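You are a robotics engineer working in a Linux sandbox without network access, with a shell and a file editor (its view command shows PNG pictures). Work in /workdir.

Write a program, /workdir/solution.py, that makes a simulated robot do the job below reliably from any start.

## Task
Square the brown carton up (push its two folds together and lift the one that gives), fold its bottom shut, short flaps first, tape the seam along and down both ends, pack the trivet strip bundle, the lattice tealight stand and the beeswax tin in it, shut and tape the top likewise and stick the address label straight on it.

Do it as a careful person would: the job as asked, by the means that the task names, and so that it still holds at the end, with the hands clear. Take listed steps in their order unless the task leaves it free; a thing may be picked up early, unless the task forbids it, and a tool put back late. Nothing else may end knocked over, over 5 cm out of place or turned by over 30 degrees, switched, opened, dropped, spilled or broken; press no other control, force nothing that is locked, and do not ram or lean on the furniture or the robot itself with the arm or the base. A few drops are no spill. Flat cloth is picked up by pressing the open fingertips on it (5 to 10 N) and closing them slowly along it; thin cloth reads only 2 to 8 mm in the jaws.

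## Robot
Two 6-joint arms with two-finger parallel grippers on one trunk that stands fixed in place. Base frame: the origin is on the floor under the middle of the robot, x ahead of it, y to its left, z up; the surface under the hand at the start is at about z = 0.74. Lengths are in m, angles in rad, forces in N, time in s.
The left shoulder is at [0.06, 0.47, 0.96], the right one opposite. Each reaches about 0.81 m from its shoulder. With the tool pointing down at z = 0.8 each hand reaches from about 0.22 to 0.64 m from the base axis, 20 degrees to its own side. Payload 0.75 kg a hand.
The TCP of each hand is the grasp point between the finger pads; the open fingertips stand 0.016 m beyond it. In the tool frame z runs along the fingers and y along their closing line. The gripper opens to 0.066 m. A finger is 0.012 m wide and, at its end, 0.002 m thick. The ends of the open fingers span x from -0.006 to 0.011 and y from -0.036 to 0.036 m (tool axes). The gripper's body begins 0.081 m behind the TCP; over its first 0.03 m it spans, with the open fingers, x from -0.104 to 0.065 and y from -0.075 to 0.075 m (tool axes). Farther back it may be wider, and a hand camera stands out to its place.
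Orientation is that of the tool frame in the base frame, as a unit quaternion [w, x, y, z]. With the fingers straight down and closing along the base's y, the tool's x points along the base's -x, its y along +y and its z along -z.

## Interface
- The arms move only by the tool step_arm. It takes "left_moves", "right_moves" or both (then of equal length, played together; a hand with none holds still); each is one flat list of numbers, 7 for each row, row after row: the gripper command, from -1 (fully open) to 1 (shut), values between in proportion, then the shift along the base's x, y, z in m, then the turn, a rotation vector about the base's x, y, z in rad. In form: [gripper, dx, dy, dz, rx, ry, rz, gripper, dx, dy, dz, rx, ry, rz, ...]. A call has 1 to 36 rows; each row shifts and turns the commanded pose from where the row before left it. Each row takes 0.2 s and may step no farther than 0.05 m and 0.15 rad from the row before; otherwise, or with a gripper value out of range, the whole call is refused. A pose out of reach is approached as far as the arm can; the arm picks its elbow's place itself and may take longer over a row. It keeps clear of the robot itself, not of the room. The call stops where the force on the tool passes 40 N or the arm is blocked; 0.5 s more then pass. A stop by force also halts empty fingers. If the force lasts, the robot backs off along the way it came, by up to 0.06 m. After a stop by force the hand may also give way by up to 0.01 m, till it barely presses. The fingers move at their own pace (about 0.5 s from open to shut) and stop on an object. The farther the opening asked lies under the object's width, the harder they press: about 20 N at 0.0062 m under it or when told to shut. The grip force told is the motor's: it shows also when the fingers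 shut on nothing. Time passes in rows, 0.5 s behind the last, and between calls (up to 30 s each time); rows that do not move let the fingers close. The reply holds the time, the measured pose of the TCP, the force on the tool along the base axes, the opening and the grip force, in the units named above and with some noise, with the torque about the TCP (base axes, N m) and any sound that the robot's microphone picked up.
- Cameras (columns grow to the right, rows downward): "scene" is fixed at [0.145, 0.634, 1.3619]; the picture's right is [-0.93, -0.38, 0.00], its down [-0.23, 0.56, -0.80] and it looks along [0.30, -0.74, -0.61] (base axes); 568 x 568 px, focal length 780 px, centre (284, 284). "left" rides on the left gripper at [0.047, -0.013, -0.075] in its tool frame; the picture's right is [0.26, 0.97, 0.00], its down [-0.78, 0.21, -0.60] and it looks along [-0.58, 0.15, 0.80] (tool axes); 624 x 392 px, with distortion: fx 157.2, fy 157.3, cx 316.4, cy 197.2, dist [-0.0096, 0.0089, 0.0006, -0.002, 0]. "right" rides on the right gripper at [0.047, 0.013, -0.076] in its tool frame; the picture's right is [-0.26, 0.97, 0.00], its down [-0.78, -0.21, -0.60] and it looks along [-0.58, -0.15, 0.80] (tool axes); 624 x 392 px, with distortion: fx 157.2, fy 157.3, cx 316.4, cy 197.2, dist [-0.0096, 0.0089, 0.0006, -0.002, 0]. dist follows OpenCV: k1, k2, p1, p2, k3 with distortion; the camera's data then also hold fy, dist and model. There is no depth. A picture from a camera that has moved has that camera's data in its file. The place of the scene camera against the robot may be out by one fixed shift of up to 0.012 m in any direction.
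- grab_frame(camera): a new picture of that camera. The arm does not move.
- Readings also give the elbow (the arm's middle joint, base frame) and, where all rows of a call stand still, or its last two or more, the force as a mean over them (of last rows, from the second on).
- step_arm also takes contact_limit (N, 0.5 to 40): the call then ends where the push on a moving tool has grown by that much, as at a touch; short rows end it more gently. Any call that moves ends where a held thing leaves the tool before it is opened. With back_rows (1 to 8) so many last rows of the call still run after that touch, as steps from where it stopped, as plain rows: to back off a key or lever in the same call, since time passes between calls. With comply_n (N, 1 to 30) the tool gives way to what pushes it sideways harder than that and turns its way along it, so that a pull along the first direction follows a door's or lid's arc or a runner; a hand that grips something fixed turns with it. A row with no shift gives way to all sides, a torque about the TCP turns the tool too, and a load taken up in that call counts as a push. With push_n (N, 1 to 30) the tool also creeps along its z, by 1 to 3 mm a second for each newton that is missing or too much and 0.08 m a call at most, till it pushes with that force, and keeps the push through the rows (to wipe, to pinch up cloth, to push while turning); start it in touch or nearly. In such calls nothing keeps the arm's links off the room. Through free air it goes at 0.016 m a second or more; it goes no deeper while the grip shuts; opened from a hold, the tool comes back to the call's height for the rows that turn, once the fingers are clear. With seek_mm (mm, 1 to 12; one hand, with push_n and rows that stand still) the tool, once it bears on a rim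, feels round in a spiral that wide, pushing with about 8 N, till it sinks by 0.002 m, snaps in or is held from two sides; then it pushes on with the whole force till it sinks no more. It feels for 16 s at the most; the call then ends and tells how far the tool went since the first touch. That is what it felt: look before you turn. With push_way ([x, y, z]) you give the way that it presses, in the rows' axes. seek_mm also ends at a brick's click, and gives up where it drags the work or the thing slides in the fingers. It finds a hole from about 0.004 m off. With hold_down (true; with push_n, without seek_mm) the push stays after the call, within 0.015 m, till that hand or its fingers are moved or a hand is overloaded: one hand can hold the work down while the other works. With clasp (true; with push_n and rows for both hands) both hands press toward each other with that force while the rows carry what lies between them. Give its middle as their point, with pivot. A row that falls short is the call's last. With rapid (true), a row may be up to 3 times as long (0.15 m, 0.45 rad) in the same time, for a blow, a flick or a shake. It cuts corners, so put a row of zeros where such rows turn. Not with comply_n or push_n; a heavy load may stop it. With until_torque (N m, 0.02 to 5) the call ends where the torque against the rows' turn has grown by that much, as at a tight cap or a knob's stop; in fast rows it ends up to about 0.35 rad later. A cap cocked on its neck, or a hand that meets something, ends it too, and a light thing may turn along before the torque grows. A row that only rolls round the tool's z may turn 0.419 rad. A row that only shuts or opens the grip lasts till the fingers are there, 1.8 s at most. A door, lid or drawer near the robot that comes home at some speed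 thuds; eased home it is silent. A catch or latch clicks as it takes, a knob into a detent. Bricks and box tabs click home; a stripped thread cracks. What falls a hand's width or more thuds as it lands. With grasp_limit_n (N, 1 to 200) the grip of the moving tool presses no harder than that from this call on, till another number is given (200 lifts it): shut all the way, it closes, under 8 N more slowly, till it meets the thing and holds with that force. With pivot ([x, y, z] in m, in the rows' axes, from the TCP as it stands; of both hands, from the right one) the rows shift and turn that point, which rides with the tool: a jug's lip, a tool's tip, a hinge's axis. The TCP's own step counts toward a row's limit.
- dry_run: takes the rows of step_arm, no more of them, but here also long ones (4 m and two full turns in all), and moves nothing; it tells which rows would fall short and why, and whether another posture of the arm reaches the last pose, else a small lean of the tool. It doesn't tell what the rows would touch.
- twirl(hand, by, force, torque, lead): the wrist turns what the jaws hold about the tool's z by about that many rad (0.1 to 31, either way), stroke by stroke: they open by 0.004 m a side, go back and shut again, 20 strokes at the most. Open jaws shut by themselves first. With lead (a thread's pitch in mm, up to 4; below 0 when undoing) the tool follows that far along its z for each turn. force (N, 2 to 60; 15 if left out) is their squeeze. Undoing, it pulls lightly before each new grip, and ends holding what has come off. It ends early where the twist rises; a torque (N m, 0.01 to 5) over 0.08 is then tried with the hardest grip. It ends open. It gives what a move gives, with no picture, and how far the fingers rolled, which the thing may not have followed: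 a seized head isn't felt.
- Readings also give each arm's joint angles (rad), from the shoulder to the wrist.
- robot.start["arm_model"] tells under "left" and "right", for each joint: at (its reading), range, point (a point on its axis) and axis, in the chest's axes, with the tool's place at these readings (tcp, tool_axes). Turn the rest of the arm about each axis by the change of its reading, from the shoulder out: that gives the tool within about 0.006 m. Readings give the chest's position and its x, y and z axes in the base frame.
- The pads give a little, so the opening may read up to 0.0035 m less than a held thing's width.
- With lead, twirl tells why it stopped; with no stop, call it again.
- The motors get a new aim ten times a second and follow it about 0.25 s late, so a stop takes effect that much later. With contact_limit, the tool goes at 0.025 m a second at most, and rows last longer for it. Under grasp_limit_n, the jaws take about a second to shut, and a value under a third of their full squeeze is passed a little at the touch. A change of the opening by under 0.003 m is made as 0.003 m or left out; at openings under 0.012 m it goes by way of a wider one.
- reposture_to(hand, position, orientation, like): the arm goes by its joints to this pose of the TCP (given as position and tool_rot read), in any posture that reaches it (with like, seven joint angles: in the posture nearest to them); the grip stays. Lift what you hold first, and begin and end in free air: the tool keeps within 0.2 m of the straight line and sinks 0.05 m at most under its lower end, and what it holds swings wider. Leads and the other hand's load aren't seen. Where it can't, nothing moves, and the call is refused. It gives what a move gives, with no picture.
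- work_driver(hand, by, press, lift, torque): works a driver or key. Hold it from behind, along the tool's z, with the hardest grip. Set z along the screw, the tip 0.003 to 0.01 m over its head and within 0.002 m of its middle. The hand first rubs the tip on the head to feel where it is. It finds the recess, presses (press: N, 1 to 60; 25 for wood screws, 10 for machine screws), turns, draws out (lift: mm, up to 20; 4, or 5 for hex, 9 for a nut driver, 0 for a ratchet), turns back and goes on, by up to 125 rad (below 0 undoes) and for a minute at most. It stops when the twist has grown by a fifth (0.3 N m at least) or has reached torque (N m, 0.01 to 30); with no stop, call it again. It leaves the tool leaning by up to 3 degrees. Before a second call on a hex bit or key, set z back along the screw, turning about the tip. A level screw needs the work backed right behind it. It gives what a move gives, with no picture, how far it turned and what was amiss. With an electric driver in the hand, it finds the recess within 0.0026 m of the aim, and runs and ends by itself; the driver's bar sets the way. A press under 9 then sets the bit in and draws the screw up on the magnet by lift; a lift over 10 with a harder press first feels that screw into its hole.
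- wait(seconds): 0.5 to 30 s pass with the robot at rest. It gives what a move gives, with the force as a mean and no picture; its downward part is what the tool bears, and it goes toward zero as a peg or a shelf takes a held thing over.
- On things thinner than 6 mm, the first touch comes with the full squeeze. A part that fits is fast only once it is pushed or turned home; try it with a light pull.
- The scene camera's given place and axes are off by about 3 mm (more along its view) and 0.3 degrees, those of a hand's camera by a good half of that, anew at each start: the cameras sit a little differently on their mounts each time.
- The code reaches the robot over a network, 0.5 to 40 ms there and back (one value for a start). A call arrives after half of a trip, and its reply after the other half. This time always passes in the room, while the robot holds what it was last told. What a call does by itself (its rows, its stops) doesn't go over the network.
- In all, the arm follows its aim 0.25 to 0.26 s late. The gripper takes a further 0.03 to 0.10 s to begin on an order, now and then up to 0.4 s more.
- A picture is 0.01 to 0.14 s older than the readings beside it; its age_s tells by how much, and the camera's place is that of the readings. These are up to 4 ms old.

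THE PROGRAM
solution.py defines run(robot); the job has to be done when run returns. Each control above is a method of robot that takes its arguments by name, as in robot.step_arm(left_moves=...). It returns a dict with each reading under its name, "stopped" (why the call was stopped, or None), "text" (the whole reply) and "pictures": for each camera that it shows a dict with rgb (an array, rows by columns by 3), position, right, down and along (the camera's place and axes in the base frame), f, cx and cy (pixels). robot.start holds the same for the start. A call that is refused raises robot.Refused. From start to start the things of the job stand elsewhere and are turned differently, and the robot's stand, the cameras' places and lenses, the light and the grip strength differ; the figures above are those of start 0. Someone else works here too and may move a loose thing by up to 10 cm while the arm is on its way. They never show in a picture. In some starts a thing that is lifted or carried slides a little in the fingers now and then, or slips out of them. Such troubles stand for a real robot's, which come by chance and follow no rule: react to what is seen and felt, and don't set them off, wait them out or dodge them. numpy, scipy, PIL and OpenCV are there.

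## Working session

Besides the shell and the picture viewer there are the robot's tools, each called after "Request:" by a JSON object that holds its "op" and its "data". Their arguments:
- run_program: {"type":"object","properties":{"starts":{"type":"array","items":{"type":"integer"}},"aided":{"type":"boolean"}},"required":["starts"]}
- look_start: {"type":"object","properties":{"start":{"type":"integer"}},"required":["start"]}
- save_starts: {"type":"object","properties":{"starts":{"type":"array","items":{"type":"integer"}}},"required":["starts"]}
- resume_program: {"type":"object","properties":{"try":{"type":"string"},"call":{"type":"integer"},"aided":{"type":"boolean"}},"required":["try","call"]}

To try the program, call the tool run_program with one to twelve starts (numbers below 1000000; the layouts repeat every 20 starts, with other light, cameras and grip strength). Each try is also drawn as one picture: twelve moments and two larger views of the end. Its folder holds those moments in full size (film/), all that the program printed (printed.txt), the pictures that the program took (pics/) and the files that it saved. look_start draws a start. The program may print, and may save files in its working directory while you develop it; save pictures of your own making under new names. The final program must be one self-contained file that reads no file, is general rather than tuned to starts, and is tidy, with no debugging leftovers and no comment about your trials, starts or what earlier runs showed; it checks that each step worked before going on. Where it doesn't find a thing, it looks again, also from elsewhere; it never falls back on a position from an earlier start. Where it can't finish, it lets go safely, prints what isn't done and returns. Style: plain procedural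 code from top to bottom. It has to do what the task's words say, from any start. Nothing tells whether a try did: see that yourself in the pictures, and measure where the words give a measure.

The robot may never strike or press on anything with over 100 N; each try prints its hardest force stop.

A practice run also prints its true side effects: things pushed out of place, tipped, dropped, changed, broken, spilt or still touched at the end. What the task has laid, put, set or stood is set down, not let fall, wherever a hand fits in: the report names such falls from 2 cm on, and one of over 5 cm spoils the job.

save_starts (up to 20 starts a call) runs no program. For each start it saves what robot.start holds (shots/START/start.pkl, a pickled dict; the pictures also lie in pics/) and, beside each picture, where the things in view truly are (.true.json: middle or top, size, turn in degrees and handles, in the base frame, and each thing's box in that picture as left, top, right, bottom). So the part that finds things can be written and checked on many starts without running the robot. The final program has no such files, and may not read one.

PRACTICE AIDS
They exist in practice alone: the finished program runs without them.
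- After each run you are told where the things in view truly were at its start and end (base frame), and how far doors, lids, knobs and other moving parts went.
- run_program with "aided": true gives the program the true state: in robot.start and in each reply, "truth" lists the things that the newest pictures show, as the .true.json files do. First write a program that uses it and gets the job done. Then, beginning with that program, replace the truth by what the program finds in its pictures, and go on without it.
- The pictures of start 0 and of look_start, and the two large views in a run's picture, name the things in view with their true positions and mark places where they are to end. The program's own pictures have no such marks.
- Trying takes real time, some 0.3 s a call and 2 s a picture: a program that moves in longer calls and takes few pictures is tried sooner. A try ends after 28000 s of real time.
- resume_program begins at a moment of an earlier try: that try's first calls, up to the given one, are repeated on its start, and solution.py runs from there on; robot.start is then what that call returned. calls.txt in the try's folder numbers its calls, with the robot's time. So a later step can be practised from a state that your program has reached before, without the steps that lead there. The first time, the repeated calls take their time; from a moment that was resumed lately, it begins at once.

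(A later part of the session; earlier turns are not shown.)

```bash
cd /workdir/dev/src; cat d_find.py e_carry.py
```

```text
# ---------------------------------------------------------------- finding things

SURVEY = {
    "left": ((-0.5, 0.3, 0.9, -0.1, 1.9, 1.5), (-0.6, 0.0, 1.9, -0.9, 0.7, 0.6),
             (-1.1, 0.7, 0.8, 0.0, 1.5, 0.6), (-1.2, 0.2, 1.8, 0.7, 0.4, -1.0),
             (-1.0, 0.2, 1.8, -0.7, 0.6, -1.7)),
    "right": ((-0.3, -0.1, 1.6, -0.2, 1.8, -2.1), (-0.9, 0.2, 2.0, 0.7, 1.7, 0.3),
              (0.0, -0.3, 2.4, 1.0, 0.9, -1.0), (0.6, 0.2, 1.0, -0.3, 1.8, -1.7),
              (0.6, 0.2, 1.4, -0.2, 1.7, -0.4), (0.9, 0.3, 1.4, -0.1, 1.3, 1.0))}


def survey(turn):
    """Pictures of the whole table from many sides, first by one hand and then by the other."""
    pictures = []
    travel({hand: vec(*HOME[hand], 0, 1.5, 0) for hand in HANDS}, dict.fromkeys(HANDS, OPEN))
    for hand in HANDS:
        for q in SURVEY[hand]:
            swing({hand: [vec(*q) + vec(0, 0, 0, turn, 0, 0)] * 2})
            pictures.append(take(hand))
        pictures.append(take("scene"))
        go_home(hand)
    return pictures


def patch(middle, half_x, half_y, cell):
    """A level grid of points."""
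    x, y = (cell * np.arange(-int(half / cell), int(half / cell) + 1) for half in (half_x, half_y))
    return level(middle) + np.stack(np.meshgrid(x, y, [0], indexing="ij"), -1)[:, :, 0]


def mosaic(pictures, colour, points):
    """How much of a colour the pictures show at the points, the steeper views counting more."""
    total, weight = np.zeros((2, *points.shape[:-1]))
    for picture in pictures:
        eye, axes = camera_pose(picture)
        rays = (points - eye) @ axes
        steep = (eye[2] - points[..., 2]) / np.linalg.norm(rays, axis=-1)
        pixels = project(picture, rays)
        seen = lookup(picture["clear"], pixels) * (rays[..., 2] > 0.03) * (steep > 0.35) * steep ** 2
        total += seen * lookup(picture[colour], pixels)
        weight += seen
    return total / (weight + 1e-6)


def oblong(length, width, x0=0, y0=0):
    return lambda x, y: np.maximum(np.abs(x - x0) - length / 2, np.abs(y - y0) - width / 2)


def disc(radius, x0=0, y0=0):
    return lambda x, y: np.hypot(x - x0, y - y0) - radius


# A look is a list of (colour, height, outline); an outline gives the distance to its edge.
LOOKS = {
    "carton": [("card", 0.005, oblong(LENGTH + WIDTH, 2 * (HINGE[0] + FLAP)))],
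    "trivet": [("wood", 0.019, lambda x, y: oblong(0.046, 0.042, 0.047)(np.abs(x), y)),
               ("white", 0.019, oblong(0.048, 0.042))],
    "stand": [("wood", 0.025, lambda x, y: np.maximum(oblong(0.052, 0.052)(x, y), -disc(0.018)(x, y))),
              ("white", 0.022, disc(0.018))],
    "tin": [("yellow", 0.02, disc(0.02))],
    "label": [("white", 0.075, oblong(0.114, 0.076))],
    "leaflet": [("white", 0.005, oblong(0.03, 0.42, 0.015))],
    "gun": [("red", 0.04, oblong(0.12, 0.022)), ("red", 0.054, disc(0.035, 0.13, 0.024))]}
EXTENT = {"carton": 0.24, "trivet": 0.09, "stand": 0.05, "tin": 0.035, "label": 0.085,
          "leaflet": 0.24, "gun": 0.18}
YAWS = {"carton": range(-180, 0, 3), "trivet": range(-90, 90, 6), "stand": range(0, 90, 10), "tin": [0],
        "label": range(-90, 90, 5), "leaflet": range(-30, 30, 3), "gun": range(-60, 60, 3)}
TABLE_TOP = vec(0.44, -0.22, 0), 0.34, 0.68


def best_match(name, pictures, area, cell, yaws):
    """How well, where and at which heading the look of a thing best fits within an area."""
    grid = patch(area[0], area[1] + EXTENT[name], area[2] + EXTENT[name], cell)
    allowed = (np.abs(grid - level(area[0]))[..., :2] <= area[1:]).all(-1)
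    views = [mosaic(pictures, colour, grid + (TABLE + height) * Z) for colour, height, _ in LOOKS[name]]
    found = []
    for yaw in yaws:
        x, y, _ = np.moveaxis(patch(NIL, EXTENT[name], EXTENT[name], cell) @ about(Z, yaw), -1, 0)
        merit = 0
        for view, (_, _, outline) in zip(views, LOOKS[name]):
            inside = ramp(outline(x, y), cell / 2, -cell / 2)
            border = (outline(x, y) < 0.006 + 0.1 * EXTENT[name]) - inside
            kernel = inside / inside.sum() - (0.5 if name == "carton" else 1) * border / border.sum()
            merit = merit + allowed * cv2.filter2D(view, -1, kernel) / len(views)
        found.append((merit.max(), yaw, np.unravel_index(merit.argmax(), merit.shape)))
    merit, yaw, cell = max(found)
    return merit, grid[cell], yaw


def locate(name, pictures, area=TABLE_TOP):
    """The merit, place and heading of a thing on the table."""
    _, place, yaw = best_match(name, pictures, area, 0.004, YAWS[name])
    return best_match(name, pictures, (place, 0.006, 0.006), 0.001, yaw + np.arange(-6, 7) * (name != "tin"))


def lying(yaw):
    """The axes of the carton when it lies on its front wall."""
    return np.column_stack([compass(yaw), -Z, compass(yaw + 90)])


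def calibrate(pictures):
    """Finds the flat carton, either way round, and fits the arms and cameras to it."""
    _, place, yaw = best_match("carton", pictures, (vec(0.35, -0.22, 0), 0.2, 0.3), 0.006, YAWS["carton"])
    prior = np.diag(RIG_SPREAD ** -2)
    for hand in HANDS:
        J = jacobian(hand, vec(*HOME[hand], 0, 1.5, 0))
        prior[ZERO[hand], ZERO[hand]] += J.T @ J / 0.012 ** 2
    outcomes = []
    for turn in (0, 180):
        BELIEF.update(x=np.zeros(45))
        expect(place + (TABLE + CARD + WIDTH * sin(2) / 2) * Z, lying(yaw + turn), 2)
        for _ in range(2):
            BELIEF["P"] = np.pad(np.linalg.inv(prior), (0, 15))
            doubt(0.015, 3, rise=0.0002, tilt=0.05)
            scores = [observe(picture)["score"] for picture in pictures]
        outcomes.append((sum(scores), np.count_nonzero(scores), dict(BELIEF)))
    _, fitted, belief = max(outcomes, key=lambda outcome: outcome[0])
    BELIEF.update(belief)
    return fitted >= 7


THING = {}
SURE = {"trivet": 0.5, "stand": 0.3, "tin": 0.4, "label": 0.55, "leaflet": 0.3, "gun": 0.45}


def find_everything():
    """Calibrates and notes where each thing is; looks round again if something is missing."""
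    pictures = []
    for turn in (0, 0.15):
        pictures += survey(turn)
        if calibrate(pictures):
            found = {name: locate(name, pictures) for name in SURE}
            THING.update({name: seen[1:] for name, seen in found.items() if seen[0] > SURE[name]})
            if len(THING) == len(SURE):
                return
    raise RuntimeError(f"found only {list(THING)}")


def fit_carton(pictures):
    """Fits the carton to pictures, searching round if it is not in its place; tells how well it fits."""
    before = dict(BELIEF)
    share = explain(pictures)[0]
    if share < 0.68:
        near = dict(BELIEF)
        BELIEF.update(before, P=before["P"].copy())
        doubt(0.01, 4)
        widened = BELIEF["P"]
        if explain(pictures, [(NIL, 0), *brown_places(pictures)])[0] > max(share + 0.06, 0.55):
            before["P"] = widened
        elif share > 0.42:
            BELIEF.update(near)
        else:
            BELIEF.update(before)
            return 0
    for flap in upper_flaps():
        uncovered = flap % 2 == 0 or carton()[3][upper_flaps()[:2]].min() < 30
        if uncovered and before["P"].diagonal()[FLAPS][flap] > 9:
            BELIEF["x"][FLAPS][flap] = flap_angle(flap, pictures)
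    BELIEF.update(x=np.r_[before["x"][:CARTON.start], BELIEF["x"][CARTON]], P=before["P"])
    return explain(pictures)[0]


def look(*cameras, unless=None, **doubts):
    """Brings the belief about the carton up to date and gives the pictures.

    unless is the place, axes and corner angle that the carton has if the last step failed.
    """
    pictures = [take(camera) for camera in cameras or HANDS]
    other = {**BELIEF, "x": BELIEF["x"].copy(), "P": BELIEF["P"].copy()}
    doubt(**doubts)
    share = fit_carton(pictures)
    if share < 0.68 and unless:
        first = dict(BELIEF)
        BELIEF.update(other)
        expect(*unless[:3])
        doubt(0.01, 4)
        if fit_carton(pictures) > share:
            raise RuntimeError("the carton has stayed as it was")
        BELIEF.update(first)
    if not share:
        raise RuntimeError("the carton is not to be seen where it should be")
    return pictures


def look_from_above():
    """Finds the carton and its flaps again after a mishap."""
    views = {hand: (SITE["spot"] + vec(0, 0.2 * SIDE[hand], 1.02), frame(-Z - 0.9 * SIDE[hand] * Y, Z), OPEN)
             for hand in HANDS}
    reach({hand: [view] for hand, view in views.items()})
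    unsure = [flap for flap in upper_flaps() if carton()[3][flap] < 88]
    look(slide=0.01, yaw=5, corner=3 * (carton()[2] > 10), flaps=dict.fromkeys(unsure, 6))


# ---------------------------------------------------------------- carrying the goods

GOODS = {"trivet": vec(0.14, 0.042, 0.019), "stand": vec(0.052, 0.052, 0.04), "tin": vec(0.05, 0.05, 0.02)}
GRIP_HEIGHT = {"trivet": 0.023, "stand": 0.039, "tin": 0.022}
SYMMETRY = {"trivet": 180, "stand": 90, "tin": 30}
LEANS = (0, 10, -10, 20, -20, 30, -30, 40, -40, 50, -50)


def block(middle, size):
    """A box that stands on the point middle."""
    return middle + size[2] / 2 * Z, np.eye(3), size / 2


def body(name, place, yaw):
    """The boxes of a thing. Its place is on the floor under it, the table's height being 0."""
    if name == "label":
        yaw, parts = wrap(yaw, 180), [block(0.015 * X, vec(0.146, 0.12, 0.076))]
    elif name == "gun":
        parts = [block(NIL, vec(0.13, 0.03, 0.044)), block(vec(0.125, 0.024, 0), vec(0.12, 0.11, 0.058)),
                 block(vec(0.21, -0.02, 0), vec(0.08, 0.055, 0.058))]
    elif name == "leaflet":
        parts = [(vec(0.097 + s * 0.046, 0, 0.133), about(Y, -20 * s), vec(0.003, 0.21, 0.141)) for s in (1, -1)]
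    elif name == "tin":
        parts = [(0.01 * Z, about(Z, a), GOODS[name] * vec(0.49, 0.13, 0.5)) for a in range(0, 180, 30)]
    else:
        parts = [block(NIL, GOODS[name])]
    return moved(parts, place + TABLE * Z, about(Z, yaw))


def obstacles(*but):
    boxes = [DECK] + [box for name in THING if name not in but for box in body(name, *THING[name])]
    return as_boxes(boxes + ([] if "carton" in but else list(zip(*carton_boxes(*carton())))))


def outline(boxes):
    boxes = as_boxes(boxes)
    return placed(edge_points(np.maximum(boxes[2], 0.005), 0.01), boxes)


def clearance(points, boxes):
    """How near the points come to the boxes."""
    beyond = np.abs((points - boxes[0][:, None]) @ boxes[1]) - boxes[2][:, None]
    return (np.linalg.norm(np.maximum(beyond, 0), axis=-1) + np.minimum(beyond.max(-1), 0)).min()


OPEN_HAND = outline(hand_boxes(OPEN))
LETTING_GO = {name: outline(hand_boxes(size[1] + 0.008)) for name, size in GOODS.items()}


def hand_room(p, R, boxes, points=OPEN_HAND):
    points = points @ R.T + p
    near = np.linalg.norm(np.maximum(np.abs(((p - boxes[0])[:, None] @ boxes[1])[:, 0]) - boxes[2], 0), axis=1) < 0.2
    return clearance(points, [column[near] for column in boxes]) if near.any() else 0.1


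def grasps(hand, name, place, yaw, lean, boxes):
    """The poses, with their room, in which a hand can hold a good at a place.

    In the carton the hand may also tilt sideways, so that the good lands on one edge first.
    """
    found = []
    tilts = (0, 8, -8, 14, -14) if place[2] else (0,)
    points = LETTING_GO[name] if place[2] else OPEN_HAND
    for way, tilt in itertools.product(yaw + np.arange(0, 360, SYMMETRY[name]), tilts):
        R = about(compass(way), tilt) @ frame(sin(lean) * compass(way) - cos(lean) * Z, compass(way))
        p = place + (TABLE + GRIP_HEIGHT[name] + GOODS[name][1] / 2 * abs(sin(tilt))) * Z - 0.0025 * R[:, 0]
        if postures(hand, p + 0.07 * Z, R) and postures(hand, p, R):
            found.append((hand_room(p, R, boxes, points) - 0.00005 * abs(tilt), p, R))
    return sorted((g for g in found if g[0] > (0.0045 if place[2] else 0.003)), key=lambda g: -g[0])


def carry_path(start, end, height, turn):
    """Up from one grasp, across at a height while turning about the upright, and down to the other."""
    above = start[0] + 0.07 * Z, start[1]
    across = [(level(start[0] + t * (end[0] - start[0])) + height * Z, about(Z, t * turn) @ start[1])
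              for t in np.r_[0, shares(max(8, abs(turn) / 7))]]
    return [above, start, above, *across, (across[-1][0], end[1]), end]


def route(hand, name, origin, starts, ends, boxes):
    """The room, path and turn of the best way from one of some grasps to one of some others."""
    pairs = sorted(itertools.product(starts[:4], ends[:4]), key=lambda pair: -min(pair[0][0], pair[1][0]))
    for (room, *start), (other, *end) in pairs:
        short = wrap(heading(end[1][:, 1]) - heading(start[1][:, 1]))
        for turn, height in itertools.product((short, short - 360 * np.sign(short)), (0.87, 0.965)):
            path = carry_path(start, end, height, turn)
            if abs(turn) < 230 and best_posture(hand, path)[0] > 0.02:
                points = np.vstack([OPEN_HAND, (outline(body(name, *origin)) - start[0]) @ start[1]])
                if all(hand_room(*aim, boxes, points) > 0.005 for aim in path[3:-2]):
                    return min(room, other, 0.016), path, turn
    return 0, None, 0


def plan_carry(name, targets):
    """The best way found of taking a good to one of the targets, which come in order of merit."""
    boxes = obstacles(name)
    picks = {(hand, lean): grasps(hand, name, *THING[name], lean, boxes) for hand in HANDS for lean in LEANS}
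    best = (0, None)
    for rank, target in enumerate(itertools.islice(targets, 60) if any(picks.values()) else []):
        for (hand, lean), starts in picks.items():
            worth = 1 - abs(lean) / 160 - rank / 80
            if starts and worth * min(starts[0][0], 0.016) > best[0]:
                ends = grasps(hand, name, *target, lean, boxes)
                room, path, turn = route(hand, name, THING[name], starts, ends, boxes)
                if worth * room > best[0]:
                    best = worth * room, (hand, path, (target[0], THING[name][1] + turn))
    return best[1]


def overhead(hand, p, R):
    """The highest pose over a given one that is worth going to and within reach."""
    return next(((p + up * Z, R) for up in np.arange(0.98 - p[2], 0, -0.02) if postures(hand, p + (up + 0.02) * Z, R)),
                (p, R))


def refind(name, hand):
    """Looks for a thing from where the hand is; tells whether it is still in its place."""
    place, yaw = THING[name]
    pictures = [take(hand)]
    merit, *seen = locate(name, pictures, (place, 0.02, 0.02))
    if merit > SURE[name] and np.linalg.norm(seen[0] - place) < 0.018:
        THING[name] = seen[0], yaw + wrap(seen[1] - yaw, SYMMETRY.get(name, 360)) * (name != "tin")
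        return True
    return False


def search_for(name):
    """Looks for a thing that has been moved, first from above its last place, then everywhere."""
    pictures = []
    for hand, q in sorted(((hand, vec(*q)) for hand in HANDS for q in SURVEY[hand]),
                          key=lambda view: np.linalg.norm(level(forward(*view)[0]) - THING[name][0])):
        travel({hand: q}, {hand: OPEN})
        pictures.append(take(hand))
        go_home(hand)
        merit, *seen = locate(name, pictures, (THING[name][0], 0.16, 0.16))
        if len(pictures) > 2 and merit > SURE[name]:
            THING[name] = tuple(seen)
            return
    raise RuntimeError(f"the {name} is lost")


def carry(name, find_targets):
    """Takes a good to one of the targets; tells whether any of them was within reach."""
    for _ in range(6):
        plan = plan_carry(name, find_targets())
        if not plan:
            return False
        hand, path, target = plan
        place, yaw = THING[name]
        stand_back(OTHER[hand])
        reach({hand: [(*overhead(hand, *path[0]), OPEN)] + path})
        go({hand: path[0]})
        seen = refind(name, hand)
        turn = about(Z, THING[name][1] - yaw)
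        start = THING[name][0] + turn @ (path[1][0] - place), turn @ path[1][1]
        path = carry_path(start, path[-1], path[3][0][2], target[1] - THING[name][1])
        fits = leeway(hand, path, ARM[hand]["q"]) > 0 and hand_room(*start, obstacles(name)) > 0.002
        arrived = seen and fits and pick_and_put(hand, name, path, target)
        go({hand: overhead(hand, ARM[hand]["p"], ARM[hand]["R"])}, step=0.02)
        go_home(hand)
        if arrived:
            return True
        if fits or not seen:
            search_for(name)
    raise RuntimeError(f"the {name} could not be carried")


def follow_carton(hand, end):
    """Looks at the carton past the load; gives the pose that lies in it as end did."""
    p, R, _, _ = carton()
    doubt(0.002, 1)
    fit_carton([take(hand)])
    turn = about(Z, heading(carton()[1][:, 0]) - heading(R[:, 0]))
    return level(carton()[0]) + turn @ (end[0] - level(p)), turn @ end[1]


def pick_and_put(hand, name, path, target):
    """Grips gently, carries, sets down and lets go; tells whether the good came all the way."""
    def holding():
        return abs(opening(hand) - width) < 0.007

    width, (end, R), arrived = GOODS[name][1], path[-1], False
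    go({hand: path[0]})
    settle(hand, within=0.002)
    back = inverse(hand, *path[3], ARM[hand]["q"])
    try:
        go({hand: path[1]}, step=0.015)
        go({hand: (None, None, width - 0.012)}, still=3, grasp_limit_n=12)
        if holding():
            ARM[hand]["load"] = moved(moved(body(name, *THING[name]), -path[1][0], np.eye(3)), NIL, path[1][1].T)
            go({hand: path[2]}, step=0.015)
            go({hand: path[3]})
            play({hand: path[4:-1]})
            if target[0][2]:
                end, R = follow_carton(hand, path[-1])
                go({hand: (level(end) + path[-2][0][2] * Z, R)})
            for up, step in ((0.07, 0.02), (0.008, 0.015)):
                go({hand: (end + up * Z,)}, step=step)
                settle(hand, within=0.002)
            arrived = holding()
            go({hand: (end - 0.002 * Z,)}, step=0.004, free=False)
    except RuntimeError:
        if holding():
            go({hand: (level(ARM[hand]["p"]) + path[3][0][2] * Z,)})
            swing({hand: [back]})
            go({hand: path[1]}, step=0.015)
    if ARM[hand]["load"]:
        THING[name] = (target[0] + level(end - path[-1][0]), target[1]) if arrived else (level(pose(hand)[0]), 0)
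    ARM[hand]["load"] = []
    go({hand: (None, None, min(width + 0.01, OPEN))}, still=1, grasp_limit_n=200)
    return arrived


def table_places(name, wish, busy=None):
    """Free places for a good among the other things, the nearest to the wished one first."""
    others = obstacles(name)
    leftmost = THING["label"][0][1] + 0.1
    shape = outline(body(name, NIL, 0))
    places = [vec(x, y, 0) for x in np.arange(0.26, 0.61, 0.02) for y in np.arange(leftmost - 0.03, -0.3, -0.02)]
    for place in sorted(places, key=lambda place: np.linalg.norm(place - wish)):
        for yaw in {"trivet": (0, 45, 90, 135), "stand": (0, 45), "tin": (0,)}[name]:
            points = shape @ about(Z, yaw).T + place
            on_table = points[:, 0].min() > 0.225 and points[:, 1].max() < leftmost
            if on_table and clearance(points, others) > 0.012 and (busy is None or clearance(points, busy) > 0.007):
                yield place, yaw


def bring(name, find_targets):
    """Takes a good to one of the targets, if need be by way of places nearer to both arms."""
    def nearer():
        now = np.linalg.norm(THING[name][0] - middle)
        return itertools.takewhile(lambda place: np.linalg.norm(place[0] - middle) < now - 0.04, table_places(name, middle))

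    middle = SITE["spot"] + vec(-0.04, 0.19, 0)
    while not carry(name, find_targets):
        if not carry(name, nearer):
            return False
    return True


def make_room(busy):
    """Moves aside those goods that are in the way, or that the standing carton would hem in."""
    def in_reach(name, place):
        shell = block(SITE["spot"] + TABLE * Z, vec(0.27, 2 * END, 0.17))
        boxes = as_boxes([*zip(*obstacles("carton", *GOODS)), shell])
        return any(room > 0.008 and best_posture("left", [(p, R), (p + 0.11 * Z, R)])[0] > 0.1
                   for lean in LEANS[:7] for room, p, R in grasps("left", name, *place, lean, boxes))

    def better_places(name):
        return lambda: (place for place in table_places(name, THING[name][0], busy) if in_reach(name, place))

    def in_the_way():
        return [name for name in GOODS if clearance(outline(body(name, *THING[name])), busy) < 0.005]

    hemmed_in = [name for name in GOODS if name not in in_the_way() and not in_reach(name, THING[name])]
    for _ in range(3 * len(GOODS)):
        if any(bring(name, better_places(name)) for name in in_the_way()):
            continue
        if hemmed_in:
            bring(hemmed_in[-1], better_places(hemmed_in.pop()))
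        elif not any(bring(name, lambda: table_places(name, THING[name][0], busy)) for name in in_the_way()):
            break
    if in_the_way():
        raise RuntimeError(f"there is no room to put the {in_the_way()[0]} aside")
```

```bash
cd /workdir/dev/src; cat f_carton.py g_flaps.py
```

```text
# ---------------------------------------------------------------- erecting the carton

SITE = {}
USUAL_SPOT = vec(0.32, -0.17, 0)
ON_FLAPS = TABLE + HINGE[0] + FLAP
ON_BOTTOM = TABLE + LID
CLASP_GAP, CLASP_SHIFT = 0.032, 0.048


def outward(R, hand):
    """The direction out of that end of the carton which is nearer to a hand."""
    return R[:, 0] * np.sign(R[1, 0]) * SIDE[hand]


def fold_tool(R, hand):
    return frame(-cos(38) * Z - sin(38) * outward(R, hand), -X)


def clasp_aim(hand, p, R, grip, back=0.0, force=0.0):
    """Open fingertips on an end wall. The grip is (place, camera's side, lean) in the carton's axes."""
    out, side = outward(R, hand), R @ grip[1]
    lean = grip[2] + np.clip(np.degrees(SIDE[hand] * side[1]), -8, 8)
    return *touching(p + R @ grip[0] + (END + back) * out, -out, side, lean), CLASP_GAP, -force * out


def away(R):
    """The level direction across the carton, away from the robot."""
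    return unit(np.cross(outward(R, "left"), Z))


def roll_path(p, R, rising, end, offset, camera, lean=0):
    """The carton's poses, each with its grip, as it is lifted, rolled a quarter and set down."""
    turn = wrap(90 - heading(R[:, 0]), 180)
    path = [(p, R, (offset @ R, camera @ R, 0))]
    for t in np.linspace(0, 1, 16):
        axes = about(Z, t * turn) @ about(np.cross(rising, Z), 90 * t) @ R
        path.append((level(p + t * (end - p)) + 0.9 * Z, axes, (offset @ R, camera @ R, t * lean)))
    return path + [(end, *path[-1][1:])]


def onto_flaps(p, R, corner, spot):
    middle = level(p + CLASP_SHIFT / np.tan(np.radians(corner)) * R[:, 0]) + (TABLE + FLANK) * Z
    return roll_path(middle, R, -R[:, 2], spot + ON_FLAPS * Z, CLASP_SHIFT * Z, R[:, 2])


def onto_side(p, R, _, spot):
    return roll_path(p, R, away(R), spot + (TABLE + FLANK) * Z, CLASP_SHIFT * away(R), -Z)


def onto_bottom(p, R, _, spot):
    return roll_path(p, R, R[:, 2], spot + ON_BOTTOM * Z, CLASP_SHIFT * Z + 0.033 * R[:, 2], -R[:, 2], -12)


def drag_path(hand, p, R, goal, turn, alone=False):
    """The aims of fingertips that press on the flat carton as it slides to a goal and turns."""
    spot, side, gap = NIL, -away(R), OPEN
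    if not alone:
        side, gap = outward(R, hand), 0.03
        spot = (0.155 if hand == "left" else 0.085) * side
        spot += np.clip(0.28 - (p + spot)[0], -0.035, 0.04) * away(R)
    return [(*touching(level(p + t * (goal - p)) + about(Z, t * turn) @ spot + (TABLE + 0.009) * Z,
                       -Z, about(Z, t * turn) @ side, 14 if hand == "left" else 0), gap) for t in np.linspace(0, 1, 15)]


def plan_site():
    """Chooses where to open and to work the carton; gives the boxes that must then be free."""
    p, R, _, _ = carton()
    fixed = obstacles("carton", *GOODS)
    goods = [outline(body(name, *THING[name])) for name in GOODS]

    def clasps(*steps):
        return [(hand, *clasp_aim(hand, *step, back)[:2])
                for step in steps for hand in HANDS for back in (0, 0.02)]

    def opening_needs(place, turn):
        axes = lying(90 * np.sign(R[1, 0]) + turn)
        poses = clasps(onto_flaps(place - WIDTH / 2 * axes[:, 0], axes, 90, place)[0])
        poses += [(hand, *tip_at(place + TABLE * Z + far * outward(axes, hand), fold_tool(axes, hand)))
                  for hand in HANDS for far in (0.175, 0.195)]
        poses.append(("left", *drag_path("left", place, R, place + vec(0.01, -0.01, 0), 0)[-1][:2]))
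        bent = place - 0.12 * axes[:, 0] + (TABLE + 0.053) * Z
        there = place + p[2] * Z
        slid = [blend(a, b, t) for a, b in (((p, R), (there, R)), ((there, R), (there, axes)), ((p, R), (there, axes)))
                for t in (0.5, 1)]
        return poses, [*zip(*carton_boxes(bent, axes, 135, np.zeros(8)))] + [
            (*step, vec(LENGTH + WIDTH, 0.01, 2 * (HINGE[0] + FLAP)) / 2) for step in slid]

    def working_needs(place, _):
        first = onto_side(place + ON_FLAPS * Z, frame(-Z, Y), 90, place)
        second = onto_bottom(*first[-1][:2], 90, place)
        sizes = [(yaw, vec(2 * END + 0.02, 2 * FLANK + 0.01, 0.1)) for yaw in range(0, 180, 20)]
        sizes.append((90, vec(2 * END + 0.01, 2 * (HINGE[0] + FLAP) + 0.01, 0.1)))
        return clasps(first[0], first[-1], second[0], second[-1]), [
            box for spot in (place, USUAL_SPOT) for yaw, size in sizes
            for box in moved([block(NIL, size)], spot + TABLE * Z, about(Z, yaw))]

    def best(needs, usual, shifts, turns):
        rated = []
        for x, y, turn in itertools.product((0.32, 0.31), usual + shifts, turns):
            poses, boxes = needs(vec(x, y, 0), turn)
            room = min(hand_room(*aim, fixed) if postures(hand, *aim) else -1 for hand, *aim in poses)
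            boxes += [box for _, *aim in poses for box in moved(hand_boxes(CLASP_GAP), *aim)]
            in_the_way = sum(clearance(points, as_boxes(boxes)) < 0.005 for points in goods)
            cost = (400 * max(0.006 - room, 0) + 0.8 * in_the_way
                    + 12 * abs(y - usual) + 30 * (0.32 - x) + 0.15 * abs(turn))
            rated.append((cost, (vec(x, y, 0), turn), boxes))
        return min(rated, key=lambda r: r[0])[1:]

    (SITE["spot"], _), working = best(working_needs, USUAL_SPOT[1], np.arange(-0.01, 0.07, 0.01), [0])
    SITE["flat"], unfolding = best(opening_needs, -0.21, np.arange(-0.04, 0.17, 0.02), (0, -8))
    return as_boxes(working + unfolding)


def drag():
    """Slides the flat carton under the fingertips to where it is to be opened; turning it takes both hands."""
    goal, slant = SITE["flat"]
    for attempt in range(6):
        p, R, _, _ = carton()
        turn = wrap(90 + slant - heading(R[:, 0]), 180)
        if np.abs(level(p) - goal).max() < 0.008 + 0.001 * attempt and abs(turn) < 3 + attempt:
            return
        paths = both(drag_path, p, R, goal, turn)
        if abs(turn) < 3 or best_posture("left", paths["left"])[0] < 0:
            paths, turn = {"right": drag_path("right", p, R, goal, 0, alone=True)}, 0
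            go_home("left")
        reach({hand: [(*overhead(hand, *aims[0][:2]), OPEN)] + aims for hand, aims in paths.items()})
        look(*paths, slide=0.003)
        if np.linalg.norm(carton()[0] - p) > 0.01:
            continue
        go({hand: (aims[0][0] + 0.015 * Z, *aims[0][1:]) for hand, aims in paths.items()})
        go({hand: (*aims[0], -3 * Z) for hand, aims in paths.items()}, step=0.006, free=False)
        felt = {hand: lag(hand) * Z for hand in paths}
        play({hand: [(point + felt[hand], *rest, -8 * Z) for point, *rest in aims[:1] + aims]
              for hand, aims in paths.items()}, free=False)
        went = level(np.mean([lag(hand) for hand in paths], axis=0))
        shift(dict.fromkeys(paths, 0.01 * Z), step=0.006, free=False)
        go({hand: (*overhead(hand, *aims[-1][:2]), OPEN) for hand, aims in paths.items()})
        expect(goal + went + p[2] * Z, about(Z, turn) @ R)
        look(*paths, slide=0.012, yaw=5)
    raise RuntimeError("the flat carton would not slide into place")


def open_folds():
    """Pushes the two folds together, lifts the one that gives and bends it well past square."""
    def beside(hand, back, z, push=NIL):
        return *tip_at(level(carton()[0]) + (0.175 + back) * outward(carton()[1], hand) + z * Z, tools[hand]), 0, push

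    def squeeze(back, force, lift=0.0):
        return {anchor: beside(anchor, back, touch[anchor] + 0.001, force * u - Z),
                lifter: beside(lifter, back - 0.002, height + lift, -force * u)}

    def arc(angle):
        return start + WIDTH * ((cos(angle) - cos(7)) * u + (sin(angle) - sin(7)) * Z)

    drag()
    p, R, _, _ = carton()
    u = unit(level(R[:, 0]))
    anchor, lifter = HANDS if u[1] < 0 else HANDS[::-1]
    tools = {hand: fold_tool(R, hand) for hand in HANDS}
    reach({hand: [(*beside(hand, 0.04, TABLE + 0.13)[:2], OPEN), beside(hand, 0, TABLE)] for hand in HANDS})
    look(slide=0.002, yaw=0.5)
    if np.linalg.norm(carton()[0] - p) > 0.015:
        raise RuntimeError("the flat carton has been moved")
    go(both(beside, 0.018, TABLE + 0.012))
    settle(*HANDS, weights=Z)
    go(both(beside, 0.015, TABLE - 0.0025, -2 * Z), step=0.005, free=False)
    touch = {hand: fingertips(hand)[2] for hand in HANDS}
    height = touch[lifter] + 0.006
    for _ in range(7):
        go(squeeze(0.016, 0), step=0.005, free=False)
        go(squeeze(0.001, 2), step=0.004, free=False)
        too_high = fingertips(lifter)[2] - touch[lifter] - 0.006
        print('   height',[(h,((fingertips(h)[2]-touch[h])*1000).round(1)) for h in HANDS])
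        if abs(too_high) < 0.0009:
            break
        height -= 0.9 * too_high
    for force, lift in ((10, 0), (14, 0.012)):
        go(squeeze(0.001, force, lift), step=0.004, still=2 * (lift > 0))
        print('   fold',force,[(h,((fingertips(h)[2]-touch[h])*1000).round(1),((pose(h)[0]-ARM[h]['p'])@u*1000).round(1)) for h in HANDS])
    base, start = pose(anchor)[0], pose(lifter)[0]
    if (base - ARM[anchor]["p"] - start + ARM[lifter]["p"]) @ u > 0.02:
        raise RuntimeError("the fingers slid off the fold")
    for angle, force in ((12, 10), (20, 7), (35, 5), (50, 4), (65, 3), (80, 3)):
        push = force * unit(arc(angle) - base)
        go({anchor: (base, None, None, push - 4 * Z), lifter: (arc(angle), None, None, -push)}, step=0.008)
        print('   arc',angle,[(h,((pose(h)[0]-ARM[h]['p'])*1000).round(0)) for h in HANDS])
    go({lifter: (arc(88), None, None, -u - 7 * Z)}, step=0.008)
    go({anchor: (base - 0.03 * u + 0.03 * Z,)})
    go({anchor: (base - 0.12 * u + 0.2 * Z, None, OPEN)})
    play({lifter: [(arc(angle), None, None, -u - np.interp(angle, (100, 120), (7, 4)) * Z) for angle in range(90, 136, 3)]})
    call("wait", seconds=3)
    play({lifter: [(arc(angle) + 0.015 * Z,) for angle in np.arange(130, 74, -5)]}, free=False)
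    go({lifter: (ARM[lifter]["p"] + 0.06 * u + 0.08 * Z, None, OPEN)}, step=0.02)
    expect(level(p) - WIDTH / 2 * (1 - cos(83)) * u + (TABLE + CARD + WIDTH / 2 * sin(83)) * Z, corner=83)
    look(unless=(p, R, 2), slide=0.01, yaw=3, corner=5, rise=0.001, flaps=dict.fromkeys(range(8), 1))


def roll_over(plan, top):
    """Clasps the carton by its ends and rolls it as a plan says, so that its top faces the given way."""
    def aims(step, back=0.0, force=0.0, up=0.0):
        return {hand: clasp_aim(hand, step[0] + up * Z, *step[1:], back + felt[hand], force) for hand in HANDS}

    if carton()[1][:, 2] @ top > 0.7:
        return
    felt = dict.fromkeys(HANDS, 0)
    path = plan(*carton()[:3], SITE["spot"])
    reach({hand: [(*aims(path[0], 0.07, up=0.1)[hand][:2], OPEN)] + [aims(step)[hand] for step in path] for hand in HANDS})
    go({hand: (*aim[:2], OPEN) for hand, aim in aims(path[0], 0.06, up=0.05).items()})
    look(slide=0.002, yaw=0.5, corner=0.5)
    path = plan(*carton()[:3], SITE["spot"])
    go(aims(path[0], 0.025, up=0.03))
    go(aims(path[0], 0.02))
    settle(*HANDS, within=0.002)
    go(aims(path[0], -0.008), step=0.006, free=False)
    felt = {hand: (pose(hand)[0] - ARM[hand]["p"]) @ outward(path[0][1], hand) - 0.008 for hand in HANDS}
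    print('   felt',felt)
    go(aims(path[0], force=7))
    go(aims(path[1], force=7), step=0.015)
    play({hand: [aims(step, force=7)[hand] for step in path[2:-1]] for hand in HANDS})
    print('   held',[(h,((pose(h)[0]-ARM[h]['p'])*1000).round(0)) for h in HANDS])
    go(aims(path[-1], force=7, up=0.015), step=0.015)
    go(aims(path[-1], force=7, up=-0.003), step=0.005)
    go(aims(path[-1], 0.02), step=0.01, free=False)
    go(aims(path[-1], 0.025, up=0.03))
    go({hand: (*aim[:2], OPEN) for hand, aim in aims(path[-1], 0.08, up=0.1).items()})
    before = carton()
    expect(*path[-1][:2])
    look(unless=before, slide=0.008, yaw=3, corner=4, rise=0.001, flaps=dict.fromkeys(range(8), 1.5))


# ---------------------------------------------------------------- folding the flaps

def hinge(flap):
    """The middle of a flap's hinge and the way out of its wall."""
    p, R, corner, _ = carton()
    middles, axes, _ = carton_boxes(p, R, corner, np.zeros(8))
    return middles[flap + 4] - FLAP / 2 * axes[flap + 4][:, 1], unit(level(axes[flap + 4][:, 2]))


def upper_flap(way):
    """The number of the flap that stands on the wall which faces that way."""
    return max(upper_flaps(), key=lambda flap: hinge(flap)[1] @ way)


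def short_flaps():
    return {hand: upper_flap(SIDE[hand] * Y) for hand in HANDS}


def long_flaps():
    return {hand: upper_flap(-SIDE[hand] * X) for hand in HANDS}


def on_flap(flap, angle, radius):
    """A point in a flap that is bent by an angle, and the way out of its outer face."""
    middle, out = hinge(flap)
    return middle + radius * (cos(angle) * Z - sin(angle) * out), cos(angle) * out + sin(angle) * Z


def approach(plan, back=0.08, **doubts):
    """Brings the open hands behind the first poses of their plans, and looks at the carton."""
    plans = {}
    for hand in HANDS:
        aims = plan(hand)
        p, R = aims[0][:2]
        far = next((far for far in np.arange(back, 0, -0.01) if postures(hand, p - (far + 0.01) * R[:, 2], R)), 0)
        plans[hand] = [(p - far * R[:, 2], R, OPEN), *aims]
    reach(plans)
    look(**doubts)


def check_flaps(flaps, low, high):
    angles = carton()[3][list(flaps)]
    if angles.min() < low or angles.max() > high:
        raise RuntimeError(f"flaps rest at {angles.round()} degrees, not between {low} and {high}")


def start_short_flaps():
    """Bends the short flaps with the near corners held between the fingers, so the tube stays square."""
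    def aim(hand, angle, back=0.0):
        R = carton()[1]
        out, across = outward(R, hand), away(R)
        ahead = sin(35) * across - cos(35) * out
        corner = hinge(long_flaps()["left"])[0] + END * out + 0.002 * across - CARD * Z
        point = corner + 0.05 * (cos(angle) * Z - sin(angle) * out) + 0.016 * (cos(35) * across - sin(35) * out)
        return *touching(point - back * ahead, ahead, -Z, -60), 0.032

    approach(lambda hand: [aim(hand, 0, 0.03), aim(hand, 90)], slide=0.002, yaw=0.5, corner=0.5)
    go(both(aim, 0, 0.025))
    settle(*HANDS, within=0.002)
    angles = [*range(0, 91, 6), *range(80, 19, -10)]
    play({hand: [aim(hand, 0, back) for back in (0.016, 0.008)] + [aim(hand, a) for a in angles] for hand in HANDS},
         free=False)
    go(both(aim, 15, 0.04), step=0.01)
    expect(flaps=dict.fromkeys(short_flaps().values(), 43))
    doubt(0.006, 2, 3, dict.fromkeys(short_flaps().values(), 5))


def crease_short_flaps():
    """Presses the short flaps far into the carton and holds them there, so that they stay down."""
    def aim(hand, angle, up=0.003, force=0.0):
        flap = short_flaps()[hand]
        point, normal = on_flap(flap, angle, 0.042)
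        side = SIDE[hand] * away(carton()[1])
        R = frame(-Z - np.interp(angle, (60, 130), (0.7, 0.3)) * hinge(flap)[1], side)
        return *tip_at(point - 0.012 * side + up * Z, R), 0, -force * normal

    approach(lambda hand: [aim(hand, 0, 0.04), aim(hand, 90), aim(hand, 140)], 0.03, slide=0.001)
    first = min(carton()[3][flap] for flap in short_flaps().values()) - 20
    go(both(aim, first, 0.04))
    go(both(aim, first))
    settle(*HANDS, within=0.002)
    play({hand: [aim(hand, a, force=np.interp(a, (first + 15, 100), (0, 5))) for a in np.linspace(first, 138, 16)]
          for hand in HANDS}, free=False)
    print('   short',[(ARM[h]['push'].round(1),((pose(h)[0]-ARM[h]['p'])*1000).round(0)) for h in HANDS])
    go(both(aim, 138, -0.001, 7))
    print('   short',[(ARM[h]['push'].round(1),((pose(h)[0]-ARM[h]['p'])*1000).round(0)) for h in HANDS])
    call("wait", seconds=30)
    play({hand: [aim(hand, a, 0.006, (a - 80) / 18) for a in (125, 110, 95, 80)] + [aim(hand, 40, 0.06)]
          for hand in HANDS}, free=False)
    go({hand: (*aim(hand, 40, 0.08)[:2], OPEN) for hand in HANDS})
    expect(flaps=dict.fromkeys(short_flaps().values(), 84))
    look(corner=2, flaps=dict.fromkeys(short_flaps().values(), 4))
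    check_flaps(short_flaps().values(), 77, 110)


def turn_carton(flap):
    """Turns the carton clockwise till a flap faces left, with two corners caged between the fingers."""
    def to_go():
        return wrap(90 - heading(hinge(flap)[1]))

    def there():
        return abs(to_go()) < 7 and np.linalg.norm(level(carton()[0]) - SITE["spot"]) < 0.012

    def aim(hand, t, back=0.0, up=0.0):
        p, R, corner, _ = carton()
        ahead = (t - 1) * to_go()
        out = compass(90 * SIDE[hand] - 45 + ahead)
        fold = max(folds(corner) @ (about(Z, t * to_go()) @ R).T, key=lambda fold: fold @ out)
        lean = sin(40) * compass(95 + ahead / 3) + cos(40) * Z if hand == "left" else sin(20) * out + cos(20) * Z
        tool = frame(-lean, out)
        point = p + t * level(SITE["spot"] - p) + level(fold) + (0.01 + back - 0.024 * np.hypot(*tool[:2, 1])) * out
        return *tip_at(point + (0.029 + up - 0.024 * abs(tool[2, 1])) * Z - 0.0025 * tool[:, 0], tool), 0.048

    for _ in range(3):
        if there():
            return
        approach(lambda hand: [aim(hand, 0, 0.016, 0.04)] + [aim(hand, t) for t in np.linspace(0, 1, 8)], slide=0.001)
        go(both(aim, 0, 0.016, 0.04))
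        settle(*HANDS, within=0.002)
        go(both(aim, 0, 0.012), step=0.015)
        play({hand: [aim(hand, 0, 0.006)] + [aim(hand, t) for t in np.linspace(0, 1.02, 24)] + [aim(hand, 1, 0.012)]
              for hand in HANDS}, free=False)
        go(both(aim, 1, 0.025, 0.05))
        go({hand: (*aim(hand, 1, 0.045, 0.08)[:2], OPEN) for hand in HANDS})
        expect(SITE["spot"] + carton()[0][2] * Z, about(Z, to_go()) @ carton()[1])
        look(slide=0.006, yaw=4, corner=1)
    if not there():
        raise RuntimeError("the carton would not turn")


def crease_long_flaps():
    """Pushes the long flaps, which now face the arms, past the short ones and presses them flat."""
    def aim(hand, angle, back=0.0, up=0.0, force=0.0):
        flap = upper_flap(SIDE[hand] * Y)
        point, normal = on_flap(flap, angle, np.interp(angle, (0, 45, 70), (0.045, 0.052, 0.044)))
        R = frame(-Z - hinge(flap)[1], Z)
        return point + (0.002 + back) * normal + up * Z - R @ vec(0.004, 0, TIP), R, OPEN, -force * normal

    def bent():
        flap = upper_flap(Y)
        height = np.mean([fingertips(hand)[2] for hand in HANDS]) - hinge(flap)[0][2]
        apart = (fingertips("left") - fingertips("right")) @ hinge(flap)[1]
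        return np.degrees(np.arctan2(FLANK + 0.003 - apart / 2, height))

    approach(lambda hand: [aim(hand, 0, 0.025), aim(hand, 96)], slide=0.001)
    first = min(carton()[3][upper_flaps()[:2]])
    go(both(aim, first, 0.018))
    settle(*HANDS, within=0.002)
    for angle in np.linspace(first, 45, 9):
        go(both(aim, angle, force=np.interp(angle, (first, first + 15), (0, 5))), step=0.005, free=False)
        print('   long',round(angle),round(bent()),[((pose(h)[0]-ARM[h]['p'])*1000).round(0) for h in HANDS])
    for force in range(7, 20, 2):
        if bent() > 35:
            break
        go(both(aim, 45, force=force), still=2)
        print('   force',force,round(bent()),[((pose(h)[0]-ARM[h]['p'])*1000).round(0) for h in HANDS])
    for angle in (55,70,85,96):
        go(both(aim, angle, force=5), step=0.01)
        print('   long',angle,round(bent()),[((pose(h)[0]-ARM[h]['p'])*1000).round(0) for h in HANDS])
    if bent() < 78:
        raise RuntimeError("the long flaps would not go down")
    call("wait", seconds=20)
    play({hand: [aim(hand, a, up=0.008) for a in (85, 70, 55, 40)] + [aim(hand, 30, 0.02, 0.04)] for hand in HANDS}, free=False)
    expect(flaps=dict(zip(upper_flaps(), (52, 52, 86, 86))))
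    doubt(0.008, 3, 2, dict.fromkeys(upper_flaps(), 4))
```

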